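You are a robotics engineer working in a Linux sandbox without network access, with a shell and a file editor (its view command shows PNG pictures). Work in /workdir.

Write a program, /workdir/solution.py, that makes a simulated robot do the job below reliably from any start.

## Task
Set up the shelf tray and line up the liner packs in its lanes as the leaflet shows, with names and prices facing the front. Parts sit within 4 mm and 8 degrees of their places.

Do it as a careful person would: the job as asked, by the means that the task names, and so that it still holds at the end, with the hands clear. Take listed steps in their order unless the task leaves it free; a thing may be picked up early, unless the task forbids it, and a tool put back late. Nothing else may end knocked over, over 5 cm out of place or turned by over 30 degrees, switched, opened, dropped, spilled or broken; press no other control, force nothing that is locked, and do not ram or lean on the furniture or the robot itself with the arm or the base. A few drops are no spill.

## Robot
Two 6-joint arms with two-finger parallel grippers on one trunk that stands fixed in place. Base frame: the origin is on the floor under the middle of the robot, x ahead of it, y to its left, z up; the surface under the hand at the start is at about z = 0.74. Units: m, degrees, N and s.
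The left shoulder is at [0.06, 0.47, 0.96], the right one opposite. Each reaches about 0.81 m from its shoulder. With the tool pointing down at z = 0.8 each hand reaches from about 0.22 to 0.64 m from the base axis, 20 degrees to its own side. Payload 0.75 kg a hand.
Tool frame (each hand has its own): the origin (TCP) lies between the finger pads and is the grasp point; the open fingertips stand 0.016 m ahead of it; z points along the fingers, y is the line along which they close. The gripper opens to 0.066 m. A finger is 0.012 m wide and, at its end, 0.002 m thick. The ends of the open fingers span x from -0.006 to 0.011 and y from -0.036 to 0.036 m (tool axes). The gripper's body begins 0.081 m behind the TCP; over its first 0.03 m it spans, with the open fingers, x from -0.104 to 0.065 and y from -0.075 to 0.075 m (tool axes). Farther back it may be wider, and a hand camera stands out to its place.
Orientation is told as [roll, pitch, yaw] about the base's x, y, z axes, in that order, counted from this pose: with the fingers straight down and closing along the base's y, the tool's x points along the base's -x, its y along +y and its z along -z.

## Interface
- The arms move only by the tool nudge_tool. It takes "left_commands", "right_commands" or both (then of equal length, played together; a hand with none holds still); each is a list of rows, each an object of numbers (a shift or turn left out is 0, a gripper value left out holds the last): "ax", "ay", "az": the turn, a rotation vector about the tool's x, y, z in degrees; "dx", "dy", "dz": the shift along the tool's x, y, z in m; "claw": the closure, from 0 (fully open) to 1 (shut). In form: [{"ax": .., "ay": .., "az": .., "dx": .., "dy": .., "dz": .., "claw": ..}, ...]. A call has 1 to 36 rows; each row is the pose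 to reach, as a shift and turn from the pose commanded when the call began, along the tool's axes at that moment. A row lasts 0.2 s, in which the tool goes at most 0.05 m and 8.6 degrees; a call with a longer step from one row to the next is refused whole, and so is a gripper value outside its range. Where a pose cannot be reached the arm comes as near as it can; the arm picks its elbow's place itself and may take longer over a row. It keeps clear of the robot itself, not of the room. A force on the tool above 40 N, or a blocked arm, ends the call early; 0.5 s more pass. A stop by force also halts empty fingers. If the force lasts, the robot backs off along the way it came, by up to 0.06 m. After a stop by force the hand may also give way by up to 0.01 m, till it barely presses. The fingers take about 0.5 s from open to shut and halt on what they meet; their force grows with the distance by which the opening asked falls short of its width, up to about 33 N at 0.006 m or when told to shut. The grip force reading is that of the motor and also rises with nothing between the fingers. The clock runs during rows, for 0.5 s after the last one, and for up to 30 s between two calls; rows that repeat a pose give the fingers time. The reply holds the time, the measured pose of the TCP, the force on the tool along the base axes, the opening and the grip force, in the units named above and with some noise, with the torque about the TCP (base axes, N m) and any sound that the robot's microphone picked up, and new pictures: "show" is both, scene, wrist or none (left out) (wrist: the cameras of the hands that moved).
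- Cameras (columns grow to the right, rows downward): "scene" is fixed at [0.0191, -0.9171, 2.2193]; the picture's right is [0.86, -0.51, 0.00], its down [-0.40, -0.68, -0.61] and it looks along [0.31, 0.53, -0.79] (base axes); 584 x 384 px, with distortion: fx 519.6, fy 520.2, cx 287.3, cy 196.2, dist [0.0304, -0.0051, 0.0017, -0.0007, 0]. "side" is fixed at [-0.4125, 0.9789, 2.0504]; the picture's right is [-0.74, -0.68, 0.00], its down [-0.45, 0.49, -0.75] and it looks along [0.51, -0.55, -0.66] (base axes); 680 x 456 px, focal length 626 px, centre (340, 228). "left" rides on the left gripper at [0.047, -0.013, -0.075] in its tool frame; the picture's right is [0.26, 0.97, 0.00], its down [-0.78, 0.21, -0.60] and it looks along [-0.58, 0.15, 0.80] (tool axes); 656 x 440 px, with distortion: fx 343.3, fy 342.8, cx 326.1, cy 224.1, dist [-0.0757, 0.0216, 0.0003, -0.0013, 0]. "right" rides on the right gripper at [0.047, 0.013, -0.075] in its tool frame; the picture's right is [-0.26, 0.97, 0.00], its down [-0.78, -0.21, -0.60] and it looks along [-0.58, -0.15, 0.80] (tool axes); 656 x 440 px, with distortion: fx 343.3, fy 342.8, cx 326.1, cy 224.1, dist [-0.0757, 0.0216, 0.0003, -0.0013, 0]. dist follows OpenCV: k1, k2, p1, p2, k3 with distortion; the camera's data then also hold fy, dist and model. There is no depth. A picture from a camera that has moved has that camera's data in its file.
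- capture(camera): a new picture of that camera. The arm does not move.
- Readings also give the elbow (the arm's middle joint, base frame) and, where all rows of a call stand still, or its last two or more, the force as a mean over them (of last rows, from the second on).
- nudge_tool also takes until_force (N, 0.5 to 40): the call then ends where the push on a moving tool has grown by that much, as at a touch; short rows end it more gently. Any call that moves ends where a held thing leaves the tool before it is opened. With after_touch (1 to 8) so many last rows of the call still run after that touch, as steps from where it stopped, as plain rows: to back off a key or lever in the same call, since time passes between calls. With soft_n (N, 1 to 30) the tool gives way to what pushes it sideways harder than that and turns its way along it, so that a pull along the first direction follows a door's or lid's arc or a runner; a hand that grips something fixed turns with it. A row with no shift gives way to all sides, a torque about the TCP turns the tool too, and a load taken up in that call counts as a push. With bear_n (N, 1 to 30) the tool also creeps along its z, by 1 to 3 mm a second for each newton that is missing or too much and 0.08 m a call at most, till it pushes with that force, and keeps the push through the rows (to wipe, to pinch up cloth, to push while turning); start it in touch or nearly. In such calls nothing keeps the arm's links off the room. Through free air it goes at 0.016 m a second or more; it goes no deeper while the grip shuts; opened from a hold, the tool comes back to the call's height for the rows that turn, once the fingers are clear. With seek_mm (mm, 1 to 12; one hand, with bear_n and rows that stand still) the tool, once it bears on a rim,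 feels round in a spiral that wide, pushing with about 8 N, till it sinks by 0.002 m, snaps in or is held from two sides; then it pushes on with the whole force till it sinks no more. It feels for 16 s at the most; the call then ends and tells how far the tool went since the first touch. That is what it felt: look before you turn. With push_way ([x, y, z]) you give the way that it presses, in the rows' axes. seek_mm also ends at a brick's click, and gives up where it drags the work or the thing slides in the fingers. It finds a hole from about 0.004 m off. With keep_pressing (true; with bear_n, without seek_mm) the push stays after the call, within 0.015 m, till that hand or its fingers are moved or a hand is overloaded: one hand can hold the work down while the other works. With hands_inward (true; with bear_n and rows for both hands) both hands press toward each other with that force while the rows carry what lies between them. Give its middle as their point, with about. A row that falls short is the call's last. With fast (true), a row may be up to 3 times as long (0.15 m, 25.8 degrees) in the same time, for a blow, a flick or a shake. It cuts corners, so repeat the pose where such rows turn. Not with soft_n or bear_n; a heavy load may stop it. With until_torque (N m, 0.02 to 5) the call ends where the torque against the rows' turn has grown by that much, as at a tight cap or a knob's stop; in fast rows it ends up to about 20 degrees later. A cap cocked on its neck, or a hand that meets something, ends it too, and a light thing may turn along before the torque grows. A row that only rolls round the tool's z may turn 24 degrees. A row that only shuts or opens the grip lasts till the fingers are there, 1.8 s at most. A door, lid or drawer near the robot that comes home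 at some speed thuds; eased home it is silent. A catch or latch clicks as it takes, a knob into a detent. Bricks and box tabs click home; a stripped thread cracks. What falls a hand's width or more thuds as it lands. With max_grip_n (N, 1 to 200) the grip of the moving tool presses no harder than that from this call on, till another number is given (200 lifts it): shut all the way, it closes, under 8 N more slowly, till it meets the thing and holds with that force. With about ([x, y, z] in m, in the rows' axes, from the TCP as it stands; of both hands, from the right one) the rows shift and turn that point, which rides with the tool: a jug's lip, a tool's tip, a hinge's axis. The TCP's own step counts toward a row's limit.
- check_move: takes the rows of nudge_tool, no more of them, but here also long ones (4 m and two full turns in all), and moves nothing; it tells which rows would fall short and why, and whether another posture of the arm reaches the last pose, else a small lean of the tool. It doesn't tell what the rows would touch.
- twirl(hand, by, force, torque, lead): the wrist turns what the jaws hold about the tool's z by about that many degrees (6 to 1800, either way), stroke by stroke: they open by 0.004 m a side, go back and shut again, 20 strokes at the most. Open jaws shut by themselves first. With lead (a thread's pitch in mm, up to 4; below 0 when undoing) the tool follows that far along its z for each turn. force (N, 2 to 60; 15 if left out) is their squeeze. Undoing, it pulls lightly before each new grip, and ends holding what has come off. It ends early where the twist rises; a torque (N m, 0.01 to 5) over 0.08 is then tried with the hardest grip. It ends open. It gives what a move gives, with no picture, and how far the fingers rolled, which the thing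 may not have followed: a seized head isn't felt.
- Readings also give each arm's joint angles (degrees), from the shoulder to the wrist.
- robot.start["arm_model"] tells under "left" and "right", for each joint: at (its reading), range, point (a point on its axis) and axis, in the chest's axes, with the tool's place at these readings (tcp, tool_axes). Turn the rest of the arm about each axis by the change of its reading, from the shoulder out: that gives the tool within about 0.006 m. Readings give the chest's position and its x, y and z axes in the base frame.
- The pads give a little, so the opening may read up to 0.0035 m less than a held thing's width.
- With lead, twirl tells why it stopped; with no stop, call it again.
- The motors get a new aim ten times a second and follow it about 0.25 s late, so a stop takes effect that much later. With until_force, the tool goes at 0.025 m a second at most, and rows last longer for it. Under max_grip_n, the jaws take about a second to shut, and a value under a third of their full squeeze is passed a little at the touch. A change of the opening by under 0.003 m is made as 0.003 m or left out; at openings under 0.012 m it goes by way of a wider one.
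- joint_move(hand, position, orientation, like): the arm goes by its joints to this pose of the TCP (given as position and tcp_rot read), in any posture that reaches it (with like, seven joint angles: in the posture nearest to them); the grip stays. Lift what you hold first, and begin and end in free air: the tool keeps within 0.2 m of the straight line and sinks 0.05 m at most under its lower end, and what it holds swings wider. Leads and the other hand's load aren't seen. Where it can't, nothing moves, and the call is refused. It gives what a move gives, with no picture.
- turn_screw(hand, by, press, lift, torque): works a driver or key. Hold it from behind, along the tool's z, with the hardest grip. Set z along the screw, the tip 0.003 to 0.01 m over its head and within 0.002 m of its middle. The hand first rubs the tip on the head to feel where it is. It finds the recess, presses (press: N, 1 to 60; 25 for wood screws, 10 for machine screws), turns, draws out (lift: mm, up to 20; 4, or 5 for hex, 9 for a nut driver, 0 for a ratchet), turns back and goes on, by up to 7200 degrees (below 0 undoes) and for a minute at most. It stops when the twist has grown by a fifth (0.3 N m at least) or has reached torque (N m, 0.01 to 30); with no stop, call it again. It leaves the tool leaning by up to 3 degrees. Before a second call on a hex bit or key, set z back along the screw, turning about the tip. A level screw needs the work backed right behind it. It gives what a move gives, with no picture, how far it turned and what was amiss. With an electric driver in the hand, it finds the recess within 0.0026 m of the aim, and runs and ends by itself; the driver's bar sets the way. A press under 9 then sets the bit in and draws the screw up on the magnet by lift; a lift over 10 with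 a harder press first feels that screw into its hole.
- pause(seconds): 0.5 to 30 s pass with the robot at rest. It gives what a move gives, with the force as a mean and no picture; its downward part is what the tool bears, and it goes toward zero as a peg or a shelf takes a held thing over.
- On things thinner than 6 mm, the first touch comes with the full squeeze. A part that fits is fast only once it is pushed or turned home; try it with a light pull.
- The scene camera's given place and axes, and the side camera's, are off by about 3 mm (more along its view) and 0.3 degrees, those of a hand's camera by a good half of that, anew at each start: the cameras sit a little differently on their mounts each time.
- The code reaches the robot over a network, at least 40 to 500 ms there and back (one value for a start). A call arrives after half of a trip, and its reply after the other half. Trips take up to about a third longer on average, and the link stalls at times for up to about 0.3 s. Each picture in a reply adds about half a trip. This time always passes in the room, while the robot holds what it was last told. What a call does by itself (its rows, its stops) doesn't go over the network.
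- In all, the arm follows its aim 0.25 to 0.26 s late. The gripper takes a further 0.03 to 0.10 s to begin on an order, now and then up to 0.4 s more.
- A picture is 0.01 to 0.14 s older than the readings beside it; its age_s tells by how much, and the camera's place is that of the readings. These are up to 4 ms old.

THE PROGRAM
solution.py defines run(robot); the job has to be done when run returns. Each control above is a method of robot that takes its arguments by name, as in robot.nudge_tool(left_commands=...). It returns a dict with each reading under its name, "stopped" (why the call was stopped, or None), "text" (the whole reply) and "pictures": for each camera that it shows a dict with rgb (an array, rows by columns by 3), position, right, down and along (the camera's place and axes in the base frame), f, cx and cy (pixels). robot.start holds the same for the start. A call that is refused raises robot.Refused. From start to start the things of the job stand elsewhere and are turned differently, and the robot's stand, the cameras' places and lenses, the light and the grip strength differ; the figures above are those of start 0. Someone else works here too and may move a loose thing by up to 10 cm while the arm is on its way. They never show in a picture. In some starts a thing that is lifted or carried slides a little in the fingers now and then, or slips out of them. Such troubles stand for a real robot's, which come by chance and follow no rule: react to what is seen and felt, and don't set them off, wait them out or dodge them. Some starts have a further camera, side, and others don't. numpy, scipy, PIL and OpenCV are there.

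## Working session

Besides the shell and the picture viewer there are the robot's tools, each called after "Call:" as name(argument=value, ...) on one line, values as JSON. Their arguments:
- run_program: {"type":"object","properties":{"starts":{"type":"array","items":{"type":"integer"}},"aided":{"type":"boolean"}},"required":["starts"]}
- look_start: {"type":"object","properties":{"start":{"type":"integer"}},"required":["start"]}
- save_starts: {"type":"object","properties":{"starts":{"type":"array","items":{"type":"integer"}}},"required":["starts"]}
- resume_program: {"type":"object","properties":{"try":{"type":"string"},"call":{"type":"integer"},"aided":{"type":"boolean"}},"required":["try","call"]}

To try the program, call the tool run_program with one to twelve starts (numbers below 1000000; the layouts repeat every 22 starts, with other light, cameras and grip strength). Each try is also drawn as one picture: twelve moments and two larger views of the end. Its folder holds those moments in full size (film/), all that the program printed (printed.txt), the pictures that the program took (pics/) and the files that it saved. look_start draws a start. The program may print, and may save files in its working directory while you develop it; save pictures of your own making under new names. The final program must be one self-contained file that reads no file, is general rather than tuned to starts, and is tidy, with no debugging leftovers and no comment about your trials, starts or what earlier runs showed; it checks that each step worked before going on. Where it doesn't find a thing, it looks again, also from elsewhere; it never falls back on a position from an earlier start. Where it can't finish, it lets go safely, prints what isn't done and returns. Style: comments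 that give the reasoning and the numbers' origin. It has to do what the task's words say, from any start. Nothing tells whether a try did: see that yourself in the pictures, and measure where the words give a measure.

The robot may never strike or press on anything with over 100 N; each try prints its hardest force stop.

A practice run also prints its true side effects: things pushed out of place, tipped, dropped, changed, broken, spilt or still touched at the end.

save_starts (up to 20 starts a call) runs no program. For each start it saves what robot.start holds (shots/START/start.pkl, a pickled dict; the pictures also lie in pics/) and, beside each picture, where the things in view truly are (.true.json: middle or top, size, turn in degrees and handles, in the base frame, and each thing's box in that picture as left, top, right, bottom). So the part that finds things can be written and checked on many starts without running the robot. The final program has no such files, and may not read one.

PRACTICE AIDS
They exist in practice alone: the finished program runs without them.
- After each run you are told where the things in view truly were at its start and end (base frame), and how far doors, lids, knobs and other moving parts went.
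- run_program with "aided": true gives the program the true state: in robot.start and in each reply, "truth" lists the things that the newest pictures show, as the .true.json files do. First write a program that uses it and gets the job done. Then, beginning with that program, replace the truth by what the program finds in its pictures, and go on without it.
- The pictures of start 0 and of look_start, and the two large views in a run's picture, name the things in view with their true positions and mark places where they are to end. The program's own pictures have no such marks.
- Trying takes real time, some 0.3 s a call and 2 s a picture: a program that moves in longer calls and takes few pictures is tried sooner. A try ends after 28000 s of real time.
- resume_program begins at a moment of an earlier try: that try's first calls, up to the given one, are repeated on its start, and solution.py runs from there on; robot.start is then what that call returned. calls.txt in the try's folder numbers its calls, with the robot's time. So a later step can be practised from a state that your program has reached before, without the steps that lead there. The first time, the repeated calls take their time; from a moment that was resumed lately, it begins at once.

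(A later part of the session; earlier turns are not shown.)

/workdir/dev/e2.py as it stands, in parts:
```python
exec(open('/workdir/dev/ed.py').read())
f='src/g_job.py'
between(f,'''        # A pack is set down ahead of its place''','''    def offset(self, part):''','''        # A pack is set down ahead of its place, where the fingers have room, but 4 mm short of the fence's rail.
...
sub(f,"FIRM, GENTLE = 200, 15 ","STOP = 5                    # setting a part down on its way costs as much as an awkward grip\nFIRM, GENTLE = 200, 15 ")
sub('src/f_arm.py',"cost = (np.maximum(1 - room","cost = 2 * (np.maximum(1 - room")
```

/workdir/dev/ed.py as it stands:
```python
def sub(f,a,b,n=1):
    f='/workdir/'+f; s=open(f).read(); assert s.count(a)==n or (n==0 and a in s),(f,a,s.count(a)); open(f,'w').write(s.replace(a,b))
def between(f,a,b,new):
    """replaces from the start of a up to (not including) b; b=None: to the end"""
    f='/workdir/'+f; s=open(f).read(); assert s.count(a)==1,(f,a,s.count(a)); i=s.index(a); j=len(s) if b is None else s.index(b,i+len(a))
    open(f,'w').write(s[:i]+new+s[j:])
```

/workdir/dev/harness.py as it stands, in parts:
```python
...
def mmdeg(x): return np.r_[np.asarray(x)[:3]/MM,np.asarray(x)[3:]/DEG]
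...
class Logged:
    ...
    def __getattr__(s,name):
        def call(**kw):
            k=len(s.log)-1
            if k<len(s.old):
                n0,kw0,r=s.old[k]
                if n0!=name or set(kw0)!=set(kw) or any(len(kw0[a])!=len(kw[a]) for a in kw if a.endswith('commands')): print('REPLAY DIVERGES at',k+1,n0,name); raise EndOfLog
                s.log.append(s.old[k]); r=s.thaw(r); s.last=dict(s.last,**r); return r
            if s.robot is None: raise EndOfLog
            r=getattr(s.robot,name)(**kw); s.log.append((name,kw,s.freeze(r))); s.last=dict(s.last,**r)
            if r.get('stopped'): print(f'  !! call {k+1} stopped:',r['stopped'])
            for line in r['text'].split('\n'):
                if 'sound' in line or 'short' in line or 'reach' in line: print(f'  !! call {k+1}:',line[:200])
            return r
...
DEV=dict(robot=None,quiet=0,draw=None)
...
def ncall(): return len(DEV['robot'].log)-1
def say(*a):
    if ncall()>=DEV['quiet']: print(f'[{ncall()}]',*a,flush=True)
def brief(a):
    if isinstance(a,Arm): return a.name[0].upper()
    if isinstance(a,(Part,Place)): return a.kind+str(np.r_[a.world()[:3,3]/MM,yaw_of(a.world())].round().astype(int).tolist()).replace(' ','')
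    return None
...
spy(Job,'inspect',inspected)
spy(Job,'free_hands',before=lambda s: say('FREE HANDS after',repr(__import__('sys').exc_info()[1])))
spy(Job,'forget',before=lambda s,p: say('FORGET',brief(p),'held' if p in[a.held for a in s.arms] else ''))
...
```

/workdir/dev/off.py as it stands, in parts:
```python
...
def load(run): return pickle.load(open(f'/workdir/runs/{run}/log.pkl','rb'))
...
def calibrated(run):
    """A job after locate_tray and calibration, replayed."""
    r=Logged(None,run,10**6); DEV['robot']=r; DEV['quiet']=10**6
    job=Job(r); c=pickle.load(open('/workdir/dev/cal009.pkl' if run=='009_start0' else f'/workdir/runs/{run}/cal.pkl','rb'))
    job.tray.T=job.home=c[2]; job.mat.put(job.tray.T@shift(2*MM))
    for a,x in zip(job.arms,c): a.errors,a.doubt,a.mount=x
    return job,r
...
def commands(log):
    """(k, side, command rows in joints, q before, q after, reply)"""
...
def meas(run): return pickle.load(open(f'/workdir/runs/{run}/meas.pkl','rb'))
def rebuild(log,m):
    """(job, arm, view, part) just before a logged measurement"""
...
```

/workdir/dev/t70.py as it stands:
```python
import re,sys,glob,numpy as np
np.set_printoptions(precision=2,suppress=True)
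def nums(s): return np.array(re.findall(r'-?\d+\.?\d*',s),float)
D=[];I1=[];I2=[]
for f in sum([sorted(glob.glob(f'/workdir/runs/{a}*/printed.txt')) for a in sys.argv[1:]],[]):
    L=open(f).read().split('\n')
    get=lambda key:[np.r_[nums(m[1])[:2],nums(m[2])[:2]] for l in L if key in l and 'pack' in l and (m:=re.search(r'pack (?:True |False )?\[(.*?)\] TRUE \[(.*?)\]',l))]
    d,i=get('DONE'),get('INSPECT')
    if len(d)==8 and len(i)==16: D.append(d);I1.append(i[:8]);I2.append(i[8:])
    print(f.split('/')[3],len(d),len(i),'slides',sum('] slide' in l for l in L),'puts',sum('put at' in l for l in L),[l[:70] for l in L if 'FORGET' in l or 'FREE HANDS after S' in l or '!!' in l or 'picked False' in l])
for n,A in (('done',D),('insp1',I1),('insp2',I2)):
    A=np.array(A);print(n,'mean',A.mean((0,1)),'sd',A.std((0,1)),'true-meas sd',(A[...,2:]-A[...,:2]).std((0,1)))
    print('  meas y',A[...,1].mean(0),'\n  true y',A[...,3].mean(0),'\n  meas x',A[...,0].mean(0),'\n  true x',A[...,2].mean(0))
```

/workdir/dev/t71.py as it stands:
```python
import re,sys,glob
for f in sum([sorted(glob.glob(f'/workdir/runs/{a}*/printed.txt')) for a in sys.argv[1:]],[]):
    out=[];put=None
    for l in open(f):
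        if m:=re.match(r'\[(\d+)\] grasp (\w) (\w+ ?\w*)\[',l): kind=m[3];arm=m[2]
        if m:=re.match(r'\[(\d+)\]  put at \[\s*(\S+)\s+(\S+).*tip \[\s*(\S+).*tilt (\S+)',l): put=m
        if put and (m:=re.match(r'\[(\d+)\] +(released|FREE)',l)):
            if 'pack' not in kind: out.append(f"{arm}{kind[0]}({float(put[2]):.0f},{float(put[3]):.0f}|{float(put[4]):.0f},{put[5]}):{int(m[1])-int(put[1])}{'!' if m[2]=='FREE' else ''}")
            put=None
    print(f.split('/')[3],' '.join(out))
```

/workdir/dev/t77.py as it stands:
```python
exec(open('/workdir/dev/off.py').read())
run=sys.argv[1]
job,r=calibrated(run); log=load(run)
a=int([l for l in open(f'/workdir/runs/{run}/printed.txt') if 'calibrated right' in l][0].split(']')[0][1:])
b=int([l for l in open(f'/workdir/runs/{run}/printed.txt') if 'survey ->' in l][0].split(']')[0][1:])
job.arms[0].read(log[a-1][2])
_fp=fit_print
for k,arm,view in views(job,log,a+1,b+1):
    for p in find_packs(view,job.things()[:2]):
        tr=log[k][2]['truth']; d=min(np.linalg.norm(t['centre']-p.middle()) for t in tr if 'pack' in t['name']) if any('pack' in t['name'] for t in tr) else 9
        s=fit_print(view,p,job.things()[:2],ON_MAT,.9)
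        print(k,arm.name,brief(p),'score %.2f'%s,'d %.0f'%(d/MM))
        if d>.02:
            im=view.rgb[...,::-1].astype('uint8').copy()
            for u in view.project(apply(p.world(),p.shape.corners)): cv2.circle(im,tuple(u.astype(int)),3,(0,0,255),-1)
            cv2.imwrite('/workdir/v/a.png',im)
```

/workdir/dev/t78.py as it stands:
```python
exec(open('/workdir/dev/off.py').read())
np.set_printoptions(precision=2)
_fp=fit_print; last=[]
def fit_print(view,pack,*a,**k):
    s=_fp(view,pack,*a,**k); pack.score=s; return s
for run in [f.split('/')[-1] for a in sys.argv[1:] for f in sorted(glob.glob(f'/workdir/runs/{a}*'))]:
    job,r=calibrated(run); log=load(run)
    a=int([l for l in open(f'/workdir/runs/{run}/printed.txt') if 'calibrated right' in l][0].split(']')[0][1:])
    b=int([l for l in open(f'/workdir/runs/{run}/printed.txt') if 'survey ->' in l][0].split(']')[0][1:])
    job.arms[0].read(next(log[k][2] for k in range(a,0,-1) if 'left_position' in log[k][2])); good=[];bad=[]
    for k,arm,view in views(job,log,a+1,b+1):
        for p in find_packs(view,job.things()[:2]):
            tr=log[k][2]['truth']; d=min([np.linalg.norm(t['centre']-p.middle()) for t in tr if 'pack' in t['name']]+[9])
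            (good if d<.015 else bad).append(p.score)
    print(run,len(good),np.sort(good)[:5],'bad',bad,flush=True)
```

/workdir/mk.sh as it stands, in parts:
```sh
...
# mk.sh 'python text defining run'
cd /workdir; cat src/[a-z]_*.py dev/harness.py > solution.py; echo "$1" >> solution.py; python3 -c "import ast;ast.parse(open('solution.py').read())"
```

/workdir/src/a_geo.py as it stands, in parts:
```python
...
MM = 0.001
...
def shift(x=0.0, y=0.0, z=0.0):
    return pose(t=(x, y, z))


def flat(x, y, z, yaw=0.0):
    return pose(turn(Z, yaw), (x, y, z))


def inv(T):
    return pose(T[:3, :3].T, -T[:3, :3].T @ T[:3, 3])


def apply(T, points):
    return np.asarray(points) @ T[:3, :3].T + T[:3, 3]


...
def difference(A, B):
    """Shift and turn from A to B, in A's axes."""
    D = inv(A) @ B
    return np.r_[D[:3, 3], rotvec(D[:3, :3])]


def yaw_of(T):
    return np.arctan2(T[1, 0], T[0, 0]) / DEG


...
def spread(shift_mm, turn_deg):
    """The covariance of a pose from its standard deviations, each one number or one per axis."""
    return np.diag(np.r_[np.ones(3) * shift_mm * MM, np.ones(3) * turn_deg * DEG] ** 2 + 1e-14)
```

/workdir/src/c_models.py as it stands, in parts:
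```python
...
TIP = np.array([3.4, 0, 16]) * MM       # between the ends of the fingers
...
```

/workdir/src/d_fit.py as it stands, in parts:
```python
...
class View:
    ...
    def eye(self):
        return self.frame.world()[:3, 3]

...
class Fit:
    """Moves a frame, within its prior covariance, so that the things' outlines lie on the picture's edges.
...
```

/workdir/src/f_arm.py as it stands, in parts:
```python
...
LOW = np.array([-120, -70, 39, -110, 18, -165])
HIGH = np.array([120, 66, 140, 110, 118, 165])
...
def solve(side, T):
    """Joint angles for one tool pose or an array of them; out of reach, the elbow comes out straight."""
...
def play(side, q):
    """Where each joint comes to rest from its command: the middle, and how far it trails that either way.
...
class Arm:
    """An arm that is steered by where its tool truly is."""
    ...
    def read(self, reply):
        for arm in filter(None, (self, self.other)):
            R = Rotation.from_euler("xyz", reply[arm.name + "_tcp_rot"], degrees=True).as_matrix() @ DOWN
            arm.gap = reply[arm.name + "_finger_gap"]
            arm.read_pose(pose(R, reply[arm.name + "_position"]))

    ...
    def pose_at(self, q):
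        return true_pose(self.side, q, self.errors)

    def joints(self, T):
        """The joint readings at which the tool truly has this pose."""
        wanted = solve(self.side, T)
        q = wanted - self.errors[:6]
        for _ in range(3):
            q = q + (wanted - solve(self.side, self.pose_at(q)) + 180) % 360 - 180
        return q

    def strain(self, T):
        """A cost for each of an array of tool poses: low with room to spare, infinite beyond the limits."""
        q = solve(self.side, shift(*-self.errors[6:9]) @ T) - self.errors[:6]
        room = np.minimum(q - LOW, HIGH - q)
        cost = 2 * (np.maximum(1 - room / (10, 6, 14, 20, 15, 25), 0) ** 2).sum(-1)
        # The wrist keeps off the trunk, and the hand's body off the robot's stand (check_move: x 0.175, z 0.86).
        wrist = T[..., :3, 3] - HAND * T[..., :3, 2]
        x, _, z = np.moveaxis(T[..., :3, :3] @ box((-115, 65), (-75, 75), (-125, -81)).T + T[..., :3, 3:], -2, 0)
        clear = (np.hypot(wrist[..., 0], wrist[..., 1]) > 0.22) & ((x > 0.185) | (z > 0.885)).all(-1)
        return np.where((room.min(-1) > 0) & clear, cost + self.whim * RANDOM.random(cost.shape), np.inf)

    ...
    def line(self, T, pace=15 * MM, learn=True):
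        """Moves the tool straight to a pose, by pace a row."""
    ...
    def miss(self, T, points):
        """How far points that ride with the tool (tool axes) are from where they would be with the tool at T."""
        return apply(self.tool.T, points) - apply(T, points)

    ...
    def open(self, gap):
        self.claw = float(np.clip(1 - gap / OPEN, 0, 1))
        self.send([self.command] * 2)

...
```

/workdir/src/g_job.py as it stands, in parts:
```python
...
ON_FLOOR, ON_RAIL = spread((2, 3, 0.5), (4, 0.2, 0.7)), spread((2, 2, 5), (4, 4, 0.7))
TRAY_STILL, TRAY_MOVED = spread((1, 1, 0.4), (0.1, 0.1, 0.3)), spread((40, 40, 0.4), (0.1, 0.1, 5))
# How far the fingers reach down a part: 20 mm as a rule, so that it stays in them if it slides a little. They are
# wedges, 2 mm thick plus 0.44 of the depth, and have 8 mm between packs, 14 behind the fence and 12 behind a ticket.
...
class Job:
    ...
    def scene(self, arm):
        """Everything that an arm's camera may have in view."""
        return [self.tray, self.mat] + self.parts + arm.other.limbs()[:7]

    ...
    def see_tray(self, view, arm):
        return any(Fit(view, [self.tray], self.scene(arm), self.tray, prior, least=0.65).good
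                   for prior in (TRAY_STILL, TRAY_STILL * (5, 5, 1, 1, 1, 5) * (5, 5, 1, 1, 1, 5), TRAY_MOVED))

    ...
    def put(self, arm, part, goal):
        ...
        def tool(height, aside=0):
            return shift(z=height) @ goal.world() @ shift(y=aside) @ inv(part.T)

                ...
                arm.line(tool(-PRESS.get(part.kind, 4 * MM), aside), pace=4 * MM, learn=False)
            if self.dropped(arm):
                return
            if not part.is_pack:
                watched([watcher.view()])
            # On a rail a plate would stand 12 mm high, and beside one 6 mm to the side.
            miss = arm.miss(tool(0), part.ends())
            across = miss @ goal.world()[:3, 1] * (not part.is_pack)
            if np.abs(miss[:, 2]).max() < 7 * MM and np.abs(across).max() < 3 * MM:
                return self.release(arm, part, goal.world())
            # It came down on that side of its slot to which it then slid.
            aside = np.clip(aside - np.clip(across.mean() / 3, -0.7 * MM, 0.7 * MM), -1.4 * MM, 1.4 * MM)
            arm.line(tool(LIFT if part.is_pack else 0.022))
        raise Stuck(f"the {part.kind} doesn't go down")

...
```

View /workdir/runs/031_start24/film.png

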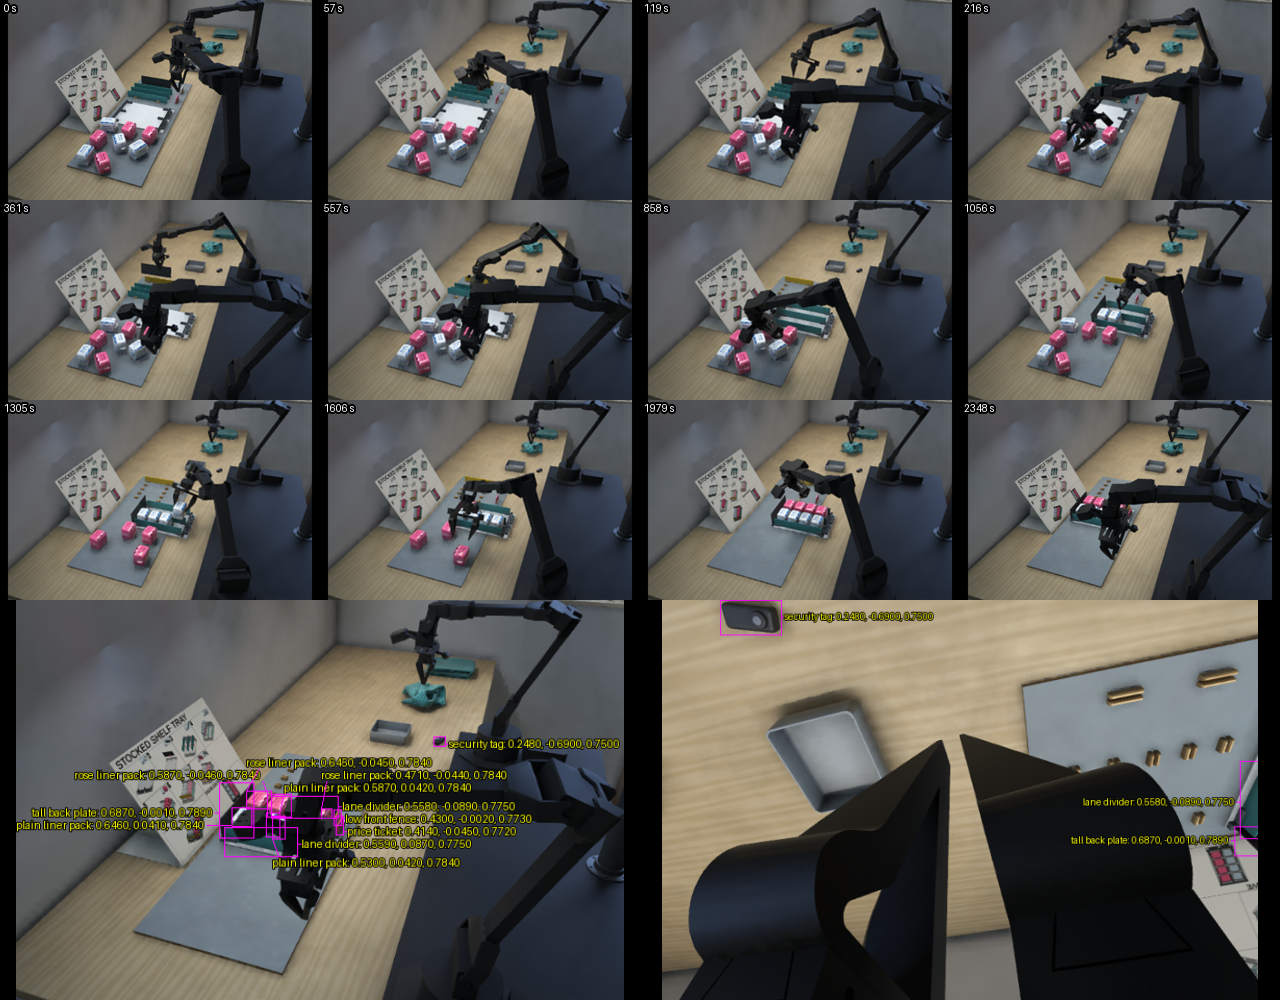

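```bash
cd /workdir; awk -F'[][]' '$2>=465 && $2<=690' runs/031_start17/printed.txt | grep -v "fit tray" | cut -c1-170; cat > dev/t80.py <<'E'
exec(open('/workdir/dev/off.py').read())
run=sys.argv[1];a,b=map(int,sys.argv[2:4])
job,r=calibrated(run);log=load(run);M=meas(run)
tray=[m for m in M if m['call']<=a][-1]['tray']
for k in range(a,b):
    n,kw,rep=log[k]
    if n=='capture':
        print(k,'capture',kw['camera'],[(t['name'][:5],(np.array(t['centre'])*1000).round().astype(int).tolist(),t['yaw'],t['tilt']) for t in rep['truth'] if sys.argv[4] in t['name'] or 'tray' in t['name']][:6]); continue
    h='left' if 'left_commands' in kw or kw.get('hand')=='left' else 'right'
    arm=job.arms[h=='right'];arm.read(rep)
    print(k,n[:5],h[0],len(kw.get(h+'_commands',[])),'tip',apply(inv(tray)@arm.tool.T,TIP)/MM,'gap %.1f'%(arm.gap/MM),'F',rep[h+'_force'],rep['stopped'] or '')
E
python3 dev/t80.py 031_start17 478 515 rose | cut -c1-260
```

```text
[471] DONE plain pack [ 0.6 -0.   1.   0.  -0.1  0.1] TRUE [ 0.2 -0.4  1. ] yaw -89.0 tilt 0 t 1176.8
[471] grasp L rose pack[454,211,748,-97] tip [ 0.  0. 39.] tilt 30 lean 0 cam -0.5
[480]  put at [ 85.  -44.2   5.5] tip [-0.2 -0.  40.5] tilt 30 lean 0 cam -0.5
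[482]    measure l False rose pack[520,2,835,-90] held true-est [-9.4  5.5 -7.7] yaw -90.0 tilt 2
[499]    measure l False rose pack[521,4,836,-90] held true-est [-9.6  5.5 -6.9] yaw -90.0 tilt 1
[514]    measure l False rose pack[518,5,839,-90] held true-est [-9.2  4.7 -6.7] yaw -90.0 tilt 1
[529]    measure l False rose pack[519,4,838,-90] held true-est [-10.    4.9  -7.3] yaw -90.0 tilt 1
[544]    measure l False rose pack[520,3,837,-90] held true-est [-10.5   5.2  -9.8] yaw -90.0 tilt 1
[559]    measure l False rose pack[520,4,838,-90] held true-est [ -9.4   5.1 -10.3] yaw -90.0 tilt 1
[571] FREE HANDS after Stuck("the rose pack doesn't go down")
[571]  put at [ 17.9 165.5  -0.3] tip [-0.2 -0.  40.5] tilt 30 lean 0 cam -0.5
[573]    measure l False rose pack[453,210,833,-96] held true-est [ -6.2   3.5 -10.7] yaw -96.0 tilt 1
[581] FORGET rose pack[453,211,833,-96] held
[586] survey -> 15 missing []
[586] grasp L rose pack[440,344,748,89] tip [ 0.  0. 39.] tilt 30 lean 0 cam -0.5
[598]  put at [ 85.  -44.2   5.5] tip [-1.2  0.  38.8] tilt 30 lean -0 cam -0.5
[601]    measure l False rose pack[519,4,836,-90] held true-est [-8.7  6.8 -0.2] yaw -90.0 tilt 0
[618]   released rose pack[519,6,753,-91] true-est [-9.1  6.7  1.1] yaw -91.0 tilt 0
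[618] slide [array([ -5.4, -15.5,   0. ,   0.1,  -0.1,  -0.9])]
[618] grasp L rose pack[519,6,753,-91] tip [ 0.  0. 50.] tilt 36 lean -0 cam 0.6
[635]   released rose pack[521,3,754,-89] true-est [-8.4  5.3  0.8] yaw -89.0 tilt 0
[635] push left [ -0.6 -12.1   0.4   0.   -0.1   1.2] tip [ -0.  -30.   29.5] tilt 0 lean 0 cam -0.5
[661] DONE rose pack [ 0.2 -0.9  0.2  0.   0.   0.1] TRUE [-0.2 -2.   1. ] yaw -90.0 tilt 0 t 1610.6
[661] grasp L rose pack[558,422,748,-92] tip [ 0.  0. 39.] tilt 18 lean -0 cam 0.3
[664]    measure l False rose pack[558,422,748,-92]  true-est [-87.9   7.1   0.5] yaw -92.0 tilt 0
[666]    measure l False rose pack[558,422,748,-92]  true-est [-87.9   7.1   0.5] yaw -92.0 tilt 0
[668]    measure l False rose pack[558,422,748,-92]  true-est [-87.9   7.1   0.5] yaw -92.0 tilt 0
[670]    measure l False rose pack[558,422,748,-92]  true-est [-87.9   7.1   0.5] yaw -92.0 tilt 0
[670] FORGET rose pack[558,422,748,-92] 
[670]   picked False gap 66.0
[675] survey -> 15 missing []
[675] grasp L rose pack[475,423,748,-96] tip [ 0.  0. 39.] tilt 24 lean -0 cam 0.4
[686]  put at [ 25.8 -44.2   5.5] tip [ 0.5 -0.  39.8] tilt 24 lean -0 cam 0.4
478 nudge l 4 tip [ 16.3 165.6  40.8] gap 49.3 F [-5.7, -0.5, 0.4] 
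479 nudge l 8 tip [ 16.9 165.5  59.8] gap 49.3 F [8.1, -2.8, -2.0] 
480 nudge l 9 tip [ 15.7 165.9 124. ] gap 49.3 F [-1.1, 0.4, -3.6] 
481 nudge l 16 tip [ 83.9 -43.2 128. ] gap 48.7 F [18.7, -14.3, 0.5] 
482 capture left [('rose ', [658, 320, 778], -96.0, 0), ('rose ', [553, 425, 778], -92.0, 0), ('rose ', [437, 349, 778], 90.0, 0), ('rose ', [511, 8, 857], -90.0, 2)]
483 nudge l 5 tip [ 80.5 -39.3 111.4] gap 48.7 F [-3.8, 2.3, -3.6] 
484 nudge l 5 tip [ 81.9 -41.1 113.8] gap 48.7 F [2.7, -2.4, -1.9] 
485 nudge l 5 tip [ 81.5 -41.  114.5] gap 48.7 F [12.3, -9.3, 0.6] 
486 nudge l 5 tip [ 81.5 -41.  114.5] gap 48.7 F [12.1, -8.8, -0.5] 
487 nudge l 5 tip [ 82.5 -41.4 117.1] gap 48.7 F [1.0, -1.5, -1.2] 
488 nudge l 11 tip [ 80.6 -37.7  61.5] gap 48.7 F [-7.8, 6.1, -2.2] 
489 nudge l 5 tip [ 80.4 -38.7  61.9] gap 48.7 F [-15.9, 11.1, -1.8] 
490 nudge l 5 tip [ 81.  -39.2  62.5] gap 48.7 F [-16.9, 12.2, -2.3] 
491 nudge l 5 tip [ 80.4 -39.4  59.8] gap 48.7 F [4.5, -3.0, -2.0] 
492 nudge l 5 tip [ 80.5 -39.3  59.9] gap 48.7 F [-2.2, 1.0, -3.9] 
493 nudge l 9 tip [ 82.5 -41.6  53.3] gap 48.7 F [8.0, -5.5, 1.2] 
494 nudge l 10 tip [ 83.  -43.  128.9] gap 48.7 F [17.3, -11.5, -1.2] 
495 capture left [('rose ', [658, 320, 778], -96.0, 0), ('rose ', [553, 425, 778], -92.0, 0), ('rose ', [437, 349, 778], 90.0, 0), ('rose ', [511, 8, 859], -90.0, 1)]
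496 nudge r 2 tip [-134.3 -543.5  270.3] gap 66.0 F [-1.3, -0.4, 0.3] 
497 nudge r 36 tip [ -46.  -131.6  264.4] gap 66.0 F [-5.9, -14.3, -2.6] 
498 nudge r 7 tip [-81.1 -53.4 242.2] gap 66.0 F [0.7, -0.4, -2.6] 
499 capture right [('rose ', [658, 320, 778], -96.0, 0), ('rose ', [553, 425, 778], -92.0, 0), ('rose ', [437, 349, 778], 90.0, 0), ('rose ', [511, 9, 859], -90.0, 1)]
500 nudge l 5 tip [ 80.6 -39.4 112.9] gap 48.7 F [20.5, -15.1, 0.1] 
501 nudge l 5 tip [ 79.5 -38.2 115.6] gap 48.7 F [-9.0, 7.5, -3.8] 
502 nudge l 5 tip [ 80.7 -39.  114.6] gap 48.7 F [-2.6, 2.1, -2.5] 
503 nudge l 5 tip [ 80.2 -40.  114.7] gap 48.7 F [11.3, -8.2, 0.2] 
504 nudge l 5 tip [ 79.6 -38.8 113.7] gap 48.7 F [-15.0, 11.3, -5.1] 
505 nudge l 11 tip [ 81.2 -38.9  62.2] gap 48.7 F [6.8, -4.6, -2.0] 
506 nudge l 5 tip [ 81.  -38.8  62.2] gap 48.7 F [7.1, -5.0, -1.0] 
507 nudge l 5 tip [ 80.8 -38.7  62.3] gap 48.7 F [-2.2, -0.1, -1.8] 
508 nudge l 5 tip [ 80.9 -38.6  62.5] gap 48.7 F [0.0, 0.4, -1.9] 
509 nudge l 5 tip [ 81.1 -38.8  62.7] gap 48.7 F [7.4, -4.8, -1.9] 
510 nudge l 9 tip [ 82.3 -41.3  53.3] gap 48.7 F [-7.8, 5.8, 0.5] 
511 nudge l 10 tip [ 80.5 -39.9 130.9] gap 48.7 F [-14.6, 11.3, -4.8] 
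512 capture left [('rose ', [658, 320, 778], -96.0, 0), ('rose ', [553, 425, 778], -92.0, 0), ('rose ', [437, 349, 778], 90.0, 0), ('rose ', [508, 11, 861], -90.0, 1)]
513 nudge r 8 tip [ -78.4 -106.1  343.9] gap 66.0 F [-1.4, -3.8, -3.5] 
514 capture right [('rose ', [658, 320, 778], -96.0, 0), ('rose ', [553, 425, 778], -92.0, 0), ('rose ', [437, 349, 778], 90.0, 0), ('rose ', [509, 10, 862], -90.0, 1)]
```

```bash
cd /workdir; cat > dev/t81.py <<'E'
exec(open('/workdir/dev/off.py').read())
np.set_printoptions(precision=2)
run=sys.argv[1];a,b=map(int,sys.argv[2:4])
log=load(run)
for k,s,Q,q0,q1,r in commands(log):
    if a<=k<b and s==int(sys.argv[4]): print(k,'cmd-2',Q[-2],'last',Q[-1],'q',q1,'q-cmd',q1-Q[-1],'play',play(s,q1)[0][1:3],play(s,q1)[1][1:3])
E
python3 dev/t81.py 031_start17 481 495 1;  python3 dev/t81.py 031_start17 599 618 1
```

```text
481 cmd-2 [-37.35  48.65  48.55 -31.13  60.    57.92] last [-37.2   47.33  48.92 -31.08  59.9   57.94] q [-37.13  49.26  49.34 -31.15  60.04  58.39] q-cmd [ 0.07  1.93  0.41 -0.06  0.13  0.45] play [1.7  0.45] [1.37 0.43]
483 cmd-2 [-37.36  45.84  52.61 -31.54  56.97  59.45] last [-37.22  47.14  52.24 -31.54  57.08  59.4 ] q [-37.2   48.85  53.14 -31.41  57.11  59.64] q-cmd [0.02 1.71 0.9  0.14 0.04 0.25] play [1.69 0.45] [1.36 0.43]
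484 cmd-2 [-37.24  47.19  51.87 -31.53  56.96  59.5 ] last [-37.24  47.19  52.21 -31.53  56.96  59.5 ] q [-37.22  48.89  52.74 -31.52  56.98  59.86] q-cmd [0.02 1.7  0.53 0.01 0.02 0.36] play [1.69 0.45] [1.36 0.43]
485 cmd-2 [-37.27  45.84  52.27 -31.65  57.18  59.35] last [-37.27  47.14  52.27 -31.65  57.09  59.39] q [-37.2   48.85  52.69 -31.59  57.2   59.39] q-cmd [ 0.07  1.71  0.42  0.06  0.11 -0.  ] play [1.69 0.45] [1.36 0.43]
486 cmd-2 [-37.24  47.18  52.22 -31.72  57.05  59.43] last [-37.24  47.18  52.22 -31.72  57.05  59.4 ] q [-37.22  48.78  52.82 -31.54  57.05  59.37] q-cmd [ 0.02  1.59  0.6   0.18 -0.01 -0.03] play [1.69 0.45] [1.36 0.43]
487 cmd-2 [-37.07  47.11  51.86 -31.67  57.18  59.45] last [-37.22  47.11  52.21 -31.67  57.09  59.41] q [-37.17  48.75  52.44 -31.59  57.27  59.59] q-cmd [0.05 1.64 0.23 0.09 0.18 0.17] play [1.69 0.45] [1.37 0.43]
488 cmd-2 [-37.21  51.9   55.57 -33.56  50.67  63.29] last [-37.21  50.59  55.9  -33.58  50.77  63.25] q [-37.14  52.09  56.74 -33.36  50.92  63.55] q-cmd [0.07 1.5  0.84 0.22 0.15 0.3 ] play [1.69 0.45] [1.37 0.43]
489 cmd-2 [-37.41  51.92  55.52 -33.49  50.79  63.21] last [-37.26  50.6   55.88 -33.49  50.79  63.24] q [-37.23  52.17  56.49 -33.27  51.02  63.5 ] q-cmd [0.03 1.57 0.61 0.22 0.24 0.27] play [1.7  0.45] [1.37 0.43]
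490 cmd-2 [-37.28  51.93  55.5  -33.57  50.89  63.36] last [-37.28  50.61  55.87 -33.59  50.89  63.36] q [-37.2   52.44  55.84 -33.22  51.54  63.33] q-cmd [ 0.07  1.83 -0.03  0.37  0.65 -0.02] play [1.7  0.45] [1.37 0.43]
491 cmd-2 [-37.25  49.28  56.24 -33.6   50.67  63.18] last [-37.25  50.59  55.9  -33.61  50.76  63.18] q [-37.24  52.5   56.31 -33.5   50.92  63.55] q-cmd [0.   1.91 0.42 0.11 0.16 0.36] play [1.7  0.45] [1.37 0.43]
492 cmd-2 [-37.29  49.24  55.86 -33.64  50.79  63.19] last [-37.29  50.58  55.86 -33.64  50.79  63.23] q [-37.25  52.41  56.48 -33.46  50.76  63.39] q-cmd [ 0.04  1.83  0.62  0.17 -0.03  0.16] play [1.7  0.45] [1.37 0.43]
493 cmd-2 [-37.29  53.55  55.99 -34.32  48.85  64.5 ] last [-37.29  52.21  56.34 -34.33  48.94  64.47] q [-37.26  52.94  57.07 -34.51  48.8   64.62] q-cmd [ 0.03  0.73  0.73 -0.18 -0.14  0.15] play [1.7  0.45] [1.37 0.43]
494 cmd-2 [-37.06  48.62  48.56 -31.1   60.01  57.87] last [-37.2   47.28  48.9  -31.09  59.91  57.91] q [-37.18  48.93  49.78 -31.15  59.88  58.09] q-cmd [ 0.03  1.66  0.88 -0.06 -0.03  0.18] play [1.7  0.45] [1.37 0.43]
599 cmd-2 [-36.53  43.28  55.47 -26.02  60.28  38.84] last [-36.68  44.19  54.48 -27.1   60.01  42.82] q [-36.62  44.55  55.39 -26.7   60.34  42.37] q-cmd [ 0.05  0.37  0.91  0.4   0.34 -0.45] play [1.65 0.45] [1.34 0.43]
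600 cmd-2 [-37.25  47.78  50.6  -31.37  58.91  58.5 ] last [-37.09  46.44  50.91 -31.24  59.    58.46] q [-37.12  48.48  50.98 -31.03  59.32  58.24] q-cmd [-0.03  2.05  0.07  0.2   0.33 -0.23] play [1.69 0.45] [1.36 0.43]
602 cmd-2 [-37.1   48.02  53.61 -31.9   56.48  59.84] last [-37.1   46.7   53.33 -31.77  56.58  59.78] q [-37.15  48.75  53.27 -31.57  56.54  59.87] q-cmd [-0.05  2.04 -0.06  0.2  -0.04  0.09] play [1.69 0.45] [1.36 0.43]
603 cmd-2 [-37.13  45.39  53.67 -31.76  56.68  59.85] last [-37.13  46.68  53.35 -31.76  56.59  59.85] q [-37.16  48.27  54.1  -31.53  56.6   59.91] q-cmd [-0.02  1.59  0.74  0.24  0.    0.06] play [1.68 0.45] [1.36 0.43]
604 cmd-2 [-37.14  47.97  53.04 -31.72  56.7   59.88] last [-37.14  46.69  53.33 -31.72  56.6   59.88] q [-37.13  48.79  53.44 -31.49  56.73  59.85] q-cmd [ 0.01  2.1   0.12  0.23  0.12 -0.03] play [1.69 0.45] [1.36 0.43]
605 cmd-2 [-37.11  45.41  53.61 -31.68  56.57  59.83] last [-37.11  46.66  53.34 -31.68  56.57  59.83] q [-37.14  48.81  53.86 -31.51  56.16  59.87] q-cmd [-0.03  2.14  0.51  0.17 -0.42  0.05] play [1.69 0.45] [1.36 0.43]
606 cmd-2 [-37.13  45.36  53.07 -31.7   56.7   59.85] last [-37.13  46.64  53.33 -31.7   56.61  59.85] q [-37.21  48.49  53.83 -31.31  56.33  59.56] q-cmd [-0.08  1.85  0.5   0.39 -0.28 -0.29] play [1.69 0.45] [1.36 0.43]
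607 cmd-2 [-37.19  51.64  56.21 -33.87  50.43  63.58] last [-37.19  50.35  56.48 -33.74  50.55  63.53] q [-37.23  51.97  57.12 -33.74  50.64  63.67] q-cmd [-0.03  1.61  0.65  0.    0.09  0.14] play [1.69 0.45] [1.36 0.43]
608 cmd-2 [-36.99  51.67  56.17 -33.61  50.54  63.63] last [-37.15  50.37  56.46 -33.73  50.54  63.63] q [-37.12  52.13  56.94 -33.59  50.67  63.65] q-cmd [0.03 1.77 0.48 0.14 0.13 0.02] play [1.69 0.45] [1.37 0.43]
609 cmd-2 [-37.11  50.36  56.54 -33.75  50.57  63.62] last [-37.11  50.36  56.54 -33.75  50.57  63.62] q [-37.1   52.17  57.01 -33.88  50.51  64.06] q-cmd [ 0.    1.81  0.47 -0.13 -0.06  0.44] play [1.69 0.45] [1.37 0.43]
610 cmd-2 [-37.31  50.39  56.16 -33.6   50.41  63.48] last [-37.16  50.39  56.45 -33.73  50.41  63.52] q [-37.15  52.09  56.77 -33.64  50.85  63.82] q-cmd [0.01 1.71 0.32 0.09 0.44 0.29] play [1.69 0.45] [1.37 0.43]
611 cmd-2 [-37.14  50.32  56.38 -33.8   50.43  63.44] last [-37.14  50.32  56.38 -33.8   50.55  63.5 ] q [-37.15  52.01  56.8  -33.73  50.84  63.69] q-cmd [-0.01  1.69  0.42  0.07  0.28  0.18] play [1.69 0.45] [1.37 0.43]
612 cmd-2 [-37.14  53.33  56.58 -34.58  48.59  64.81] last [-37.14  52.03  56.86 -34.45  48.73  64.74] q [-37.17  53.52  57.33 -34.5   48.6   65.12] q-cmd [-0.03  1.49  0.47 -0.05 -0.13  0.38] play [1.7  0.45] [1.37 0.43]
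613 cmd-2 [-37.14  52.03  56.86 -34.45  48.73  64.74] last [-37.14  52.03  56.86 -34.45  48.73  64.74] q [-37.2   53.48  57.35 -34.03  48.6   64.29] q-cmd [-0.06  1.45  0.49  0.42 -0.13 -0.45] play [1.7  0.45] [1.37 0.43]
614 cmd-2 [-37.19  47.16  58.31 -33.16  50.02  62.97] last [-37.19  48.46  58.59 -33.29  49.88  63.05] q [-37.17  50.33  58.82 -33.29  50.07  63.38] q-cmd [ 0.02  1.87  0.23 -0.    0.2   0.33] play [1.68 0.45] [1.36 0.43]
615 cmd-2 [-36.94  41.83  56.75 -30.99  56.17  59.32] last [-37.1   43.11  57.04 -31.12  56.03  59.39] q [-37.06  44.59  57.68 -30.77  56.04  59.36] q-cmd [ 0.04  1.47  0.64  0.36  0.01 -0.03] play [1.65 0.45] [1.34 0.43]
616 cmd-2 [-37.1   43.11  57.04 -31.12  56.03  59.39] last [-37.1   43.11  57.04 -31.12  56.03  59.39] q [-37.07  44.57  57.66 -30.75  56.06  59.32] q-cmd [ 0.02  1.45  0.62  0.38  0.03 -0.07] play [1.65 0.45] [1.34 0.43]
617 cmd-2 [-60.12  36.59  55.48  27.52  73.59 117.56] last [-59.97  37.8   55.78  27.4   73.44 117.5 ] q [-59.92  39.28  55.65  27.11  73.62 117.35] q-cmd [ 0.05  1.48 -0.14 -0.3   0.18 -0.14] play [1.57 0.45] [1.29 0.43]
```

```bash
cd /workdir; python3 - <<'E'
import pickle,glob,numpy as np
np.set_printoptions(precision=2,suppress=True,linewidth=200)
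for f in sorted(glob.glob('runs/031_start17/states/*.pkl'),key=lambda f:int(f.split('/')[-1][:-4]))[::2]:
    d=pickle.load(open(f,'rb')); a=d['arms'][0]; print(f[-8:],a['bias'][0],a['bias'][1],a['drag'],d['tray'][:3,3]*1000)
exec(open('dev/off.py').read())
M=meas('031_start17')
for m in M:
    if 465<m['call']<520: print(m['call'],m['by'],m['arm'],m['part'],m['ok'],m['tray'][:3,3]*1000,yaw_of(m['tray']), None if m['part'] is None else mmdeg(difference(np.eye(4),m['before']['parts'][m['part']][1])))
E
```

```text
s/80.pkl [ 0.   -0.01 -0.02  0.02 -0.07 -0.01] [-0.05 -0.02 -0.02 -0.05 -0.1  -0.04] [0. 0. 0. 0. 0. 0.] [557.98  44.99 748.  ]
/155.pkl [ 0.01 -0.02  0.02 -0.03 -0.    0.1 ] [-0.04 -0.01  0.02 -0.03 -0.09 -0.06] [0. 0. 0. 0. 0. 0.] [436.07  45.34 747.82]
/240.pkl [ 0.04 -0.08  0.06 -0.02  0.01  0.11] [-0.05 -0.06  0.06 -0.05 -0.14 -0.1 ] [0. 0. 0. 0. 0. 0.] [435.32  45.85 748.62]
/311.pkl [ 0.04 -0.1   0.11 -0.05 -0.04  0.06] [-0.06 -0.05 -0.06 -0.13 -0.21 -0.21] [0. 0. 0. 0. 0. 0.] [435.8   46.01 747.41]
/402.pkl [ 0.05 -0.05  0.02 -0.07 -0.12  0.15] [-0.04 -0.01 -0.06 -0.28 -0.2  -0.21] [0. 0. 0. 0. 0. 0.] [436.37  45.16 747.25]
/661.pkl [-0.    0.05 -0.16 -0.07  0.09  0.04] [-0.04 -0.13 -0.13 -0.03 -0.08 -0.06] [0. 0. 0. 0. 0. 0.] [437.33  45.35 747.79]
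/767.pkl [ 0.01  0.17 -0.31  0.    0.13  0.01] [-0.   -0.13  0.01 -0.04 -0.1   0.02] [0. 0. 0. 0. 0. 0.] [437.18  44.25 748.18]
/868.pkl [-0.03  0.19 -0.24 -0.02  0.07 -0.01] [ 0.01 -0.07 -0.03 -0.   -0.07 -0.02] [0. 0. 0. 0. 0. 0.] [437.31  44.9  748.17]
/924.pkl [-0.05  0.11 -0.19  0.01  0.03 -0.06] [ 0.03 -0.02 -0.03 -0.02 -0.13 -0.03] [0. 0. 0. 0. 0. 0.] [556.75  45.01 747.73]
1022.pkl [-0.03  0.1  -0.2   0.02  0.13 -0.11] [-0.02  0.01 -0.04 -0.03 -0.04  0.03] [0. 0. 0. 0. 0. 0.] [557.02  44.83 747.66]
471 check 0 None True [437.1  45.8 747.7] 0.13281087893875307 None
471 check 0 6 True [437.1  45.8 747.7] 0.13281087893875307 [-82.9  43.5   5.5   0.    0.  -90. ]
473 grasp 0 2 True [437.1  45.8 747.7] 0.13281087893875307 [454.  211.3 748.1   0.1   0.1 -96.8]
482 put 0 None False [437.1  45.8 747.7] 0.13281087893875307 None
482 put 0 2 False [437.1  45.8 747.7] 0.13281087893875307 [  23.5   -0.    51.1   -0.  -149.9   -0. ]
495 put 0 None False [437.1  45.8 747.7] 0.13281087893875307 None
499 check_tray 1 None True [436.3  46.5 747.8] 0.10902638604880384 None
499 put 0 2 False [436.3  46.5 747.8] 0.10902638604880384 [  23.5   -0.    51.1   -0.  -149.9   -0. ]
512 put 0 None False [436.3  46.5 747.8] 0.10902638604880384 None
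514 check_tray 1 None True [436.3  46.1 747.9] 0.0878814216089395 None
514 put 0 2 False [436.3  46.1 747.9] 0.0878814216089395 [  23.5   -0.    51.1   -0.  -149.9   -0. ]
```

```bash
cd /workdir; python3 - <<'E'
exec(open('dev/off.py').read())
np.set_printoptions(precision=2)
M=meas('031_start17');log=load('031_start17')
m=[m for m in M if m['call']==482][1]
job,arm,view,part=rebuild(log,m)
goal=job.tray.T@flat(85*MM,-44.2*MM,5.5*MM,-90)
for h in (.085,.07,.05,.017,0):
    T=shift(z=h)@goal@inv(part.T); q=arm.joints(T); print(h,q,apply(inv(job.tray.T)@arm.pose_at(q),TIP)/MM,apply(inv(job.tray.T)@T,TIP)/MM,solve(1,T))
print(arm.errors)
E
```

```text
0.085 [-37.16  48.97  49.36 -30.93  60.07  58.06] [ 84.17 -43.05 130.67] [ 84.99 -43.95 130.97] [-38.14  58.65  30.94 -24.42  72.28  55.51]
0.07 [-37.17  48.8   52.68 -31.49  57.23  59.54] [ 81.86 -40.5  114.94] [ 84.99 -43.95 115.97] [-38.14  58.78  33.55 -24.81  69.79  56.71]
0.05 [-37.19  49.76  54.73 -32.22  54.54  61.08] [ 81.11 -39.61  94.86] [ 84.99 -43.96  95.97] [-38.14  59.43  36.11 -25.35  66.88  58.18]
0.017 [-37.22  52.26  56.36 -33.47  50.89  63.38] [ 81.08 -39.48  62.14] [ 85.   -43.98  62.97] [-38.14  61.33  38.71 -26.27  62.83  60.34]
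0 [-37.23  53.76  56.77 -34.14  49.21  64.52] [ 81.13 -39.48  45.3 ] [ 85.   -43.99  45.97] [-38.14  62.64  39.4  -26.75  61.03  61.35]
[-1.2  -0.82  1.07  4.5   3.84  1.45  0.02 -0.01 -0.    0.56 -0.11  0.03 -0.11  0.1   0.05  0.    0.   -0.    0.    0.  ]
```

```bash
cd /workdir; python3 - <<'E'
exec(open('dev/ed.py').read())
between('src/f_arm.py',"        wanted = solve(self.side, T)","    def strain",'''        aim = shift(*-self.errors[6:9]) @ T
        for _ in range(4):
            q = solve(self.side, aim) - self.errors[:6]
            aim = T @ inv(self.pose_at(q)) @ aim
        return q

''')
sub('src/g_job.py','''        return any(Fit(view, [self.tray], self.scene(arm), self.tray, prior, least=0.65).good
                   for prior in (TRAY_STILL, TRAY_STILL * (5, 5, 1, 1, 1, 5) * (5, 5, 1, 1, 1, 5), TRAY_MOVED))''','''        """Measures the tray. The farther off it is sought, the better the fit has to be, as its rails repeat."""
        return any(Fit(view, [self.tray], self.scene(arm), self.tray, spread((mm, mm, 0.4), (0.1, 0.1, degrees)), least).good
                   for mm, degrees, least in ((1, 0.3, 0.62), (5, 1.5, 0.68), (40, 5, 0.76)))''')
sub('src/g_job.py',"TRAY_STILL, TRAY_MOVED = spread((1, 1, 0.4), (0.1, 0.1, 0.3)), spread((40, 40, 0.4), (0.1, 0.1, 5))\n","")
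E
python3 - <<'E'
exec(open('dev/off.py').read())
np.set_printoptions(precision=3)
def old(self,T):
    wanted = solve(self.side, T)
    q = wanted - self.errors[:6]
    for _ in range(3):
        q = q + (wanted - solve(self.side, self.pose_at(q)) + 180) % 360 - 180
    return q
rng=np.random.default_rng(0)
for run in ('031_start17','031_start24','030_start12','030_start10','030_start16'):
    job,r=calibrated(run)
    for arm in job.arms:
        e=[];
        for _ in range(300):
            q=rng.uniform(LOW-5,HIGH); q[2]=rng.uniform(33,70); T=arm.pose_at(q)
            e.append([np.linalg.norm(difference(T,arm.pose_at(f(arm,T)))[:3])/MM for f in (old,Arm.joints)])
        print(run,arm.name,arm.errors[6:9]/MM,'median',np.median(e,0),'max',np.max(e,0))
E
```

```text
031_start17 left [ 18.347 -10.358  -0.658] median [0.173 0.   ] max [258.275   0.204]
031_start17 right [  8.765 -10.551  -1.145] median [0.019 0.   ] max [253.849   0.118]
031_start24 left [-1.575  7.252 -0.814] median [0.001 0.   ] max [103.645   0.08 ]
031_start24 right [-7.661  5.668  0.547] median [0.002 0.   ] max [112.623   0.   ]
030_start12 left [-15.57    0.098   2.354] median [0.017 0.   ] max [190.904   0.002]
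030_start12 right [-9.553 -0.11   0.31 ] median [0.003 0.   ] max [59.282  0.377]
030_start10 left [ 2.077 -1.629 -0.43 ] median [0. 0.] max [183.926   0.034]
030_start10 right [-8.353 -2.183  0.507] median [0.001 0.   ] max [58.069  0.   ]
030_start16 left [-10.771  -0.054   1.951] median [0.002 0.   ] max [64.919  0.003]
030_start16 right [ 9.708 -1.66  -0.801] median [0.003 0.   ] max [179.413   0.   ]
```

```bash
cd /workdir; python3 - <<'E'
exec(open('dev/ed.py').read())
sub('src/g_job.py','''            if np.abs(miss[:, 2]).max() < 7 * MM and np.abs(across).max() < 3 * MM:
''','''            # A pack that stops a little high time and again has slid down in the fingers.
            high = 16 * MM if part.is_pack and attempt > 1 else 7 * MM
            if np.abs(miss[:, 2]).max() < high and np.abs(across).max() < 3 * MM:
''')
h='dev/harness.py'
sub(h,"    if ncall()>=DEV['quiet']: print(f'[{ncall()}]',*a,flush=True)","""    if ncall()>=DEV['quiet']:
        if DEV.get('file'):
            with open('say.txt','a') as f: print(f'[{ncall()}]',*a,file=f)
        if not DEV.get('file') or str(a[0]).startswith(('FORGET','FREE HANDS after S','!!')): print(f'[{ncall()}]',*a,flush=True)""")
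sub(h,"print(f'  !! call {k+1} stopped:',r['stopped'])","say('!! stopped:',r['stopped'][:110])")
sub(h,"print(f'  !! call {k+1}:',line[:200])","say('!!',line[:150])")
sub(h,"say('FREE HANDS after',repr(__import__('sys').exc_info()[1]))","say('FREE HANDS after '+repr(__import__('sys').exc_info()[1]))")
for f in ('dev/t70.py','dev/t71.py','dev/t77.py','dev/t78.py'):
    s=open(f).read(); open(f,'w').write(s.replace('printed.txt','say.txt'))
E
for d in runs/0*; do [ -f $d/printed.txt ] && [ ! -f $d/say.txt ] && cp $d/printed.txt $d/say.txt; done
./mk.sh 'def run(robot): dev_run(robot,main,bad=1,file=1)'; cp -r src old/src_032
```

```text
(no output)
```

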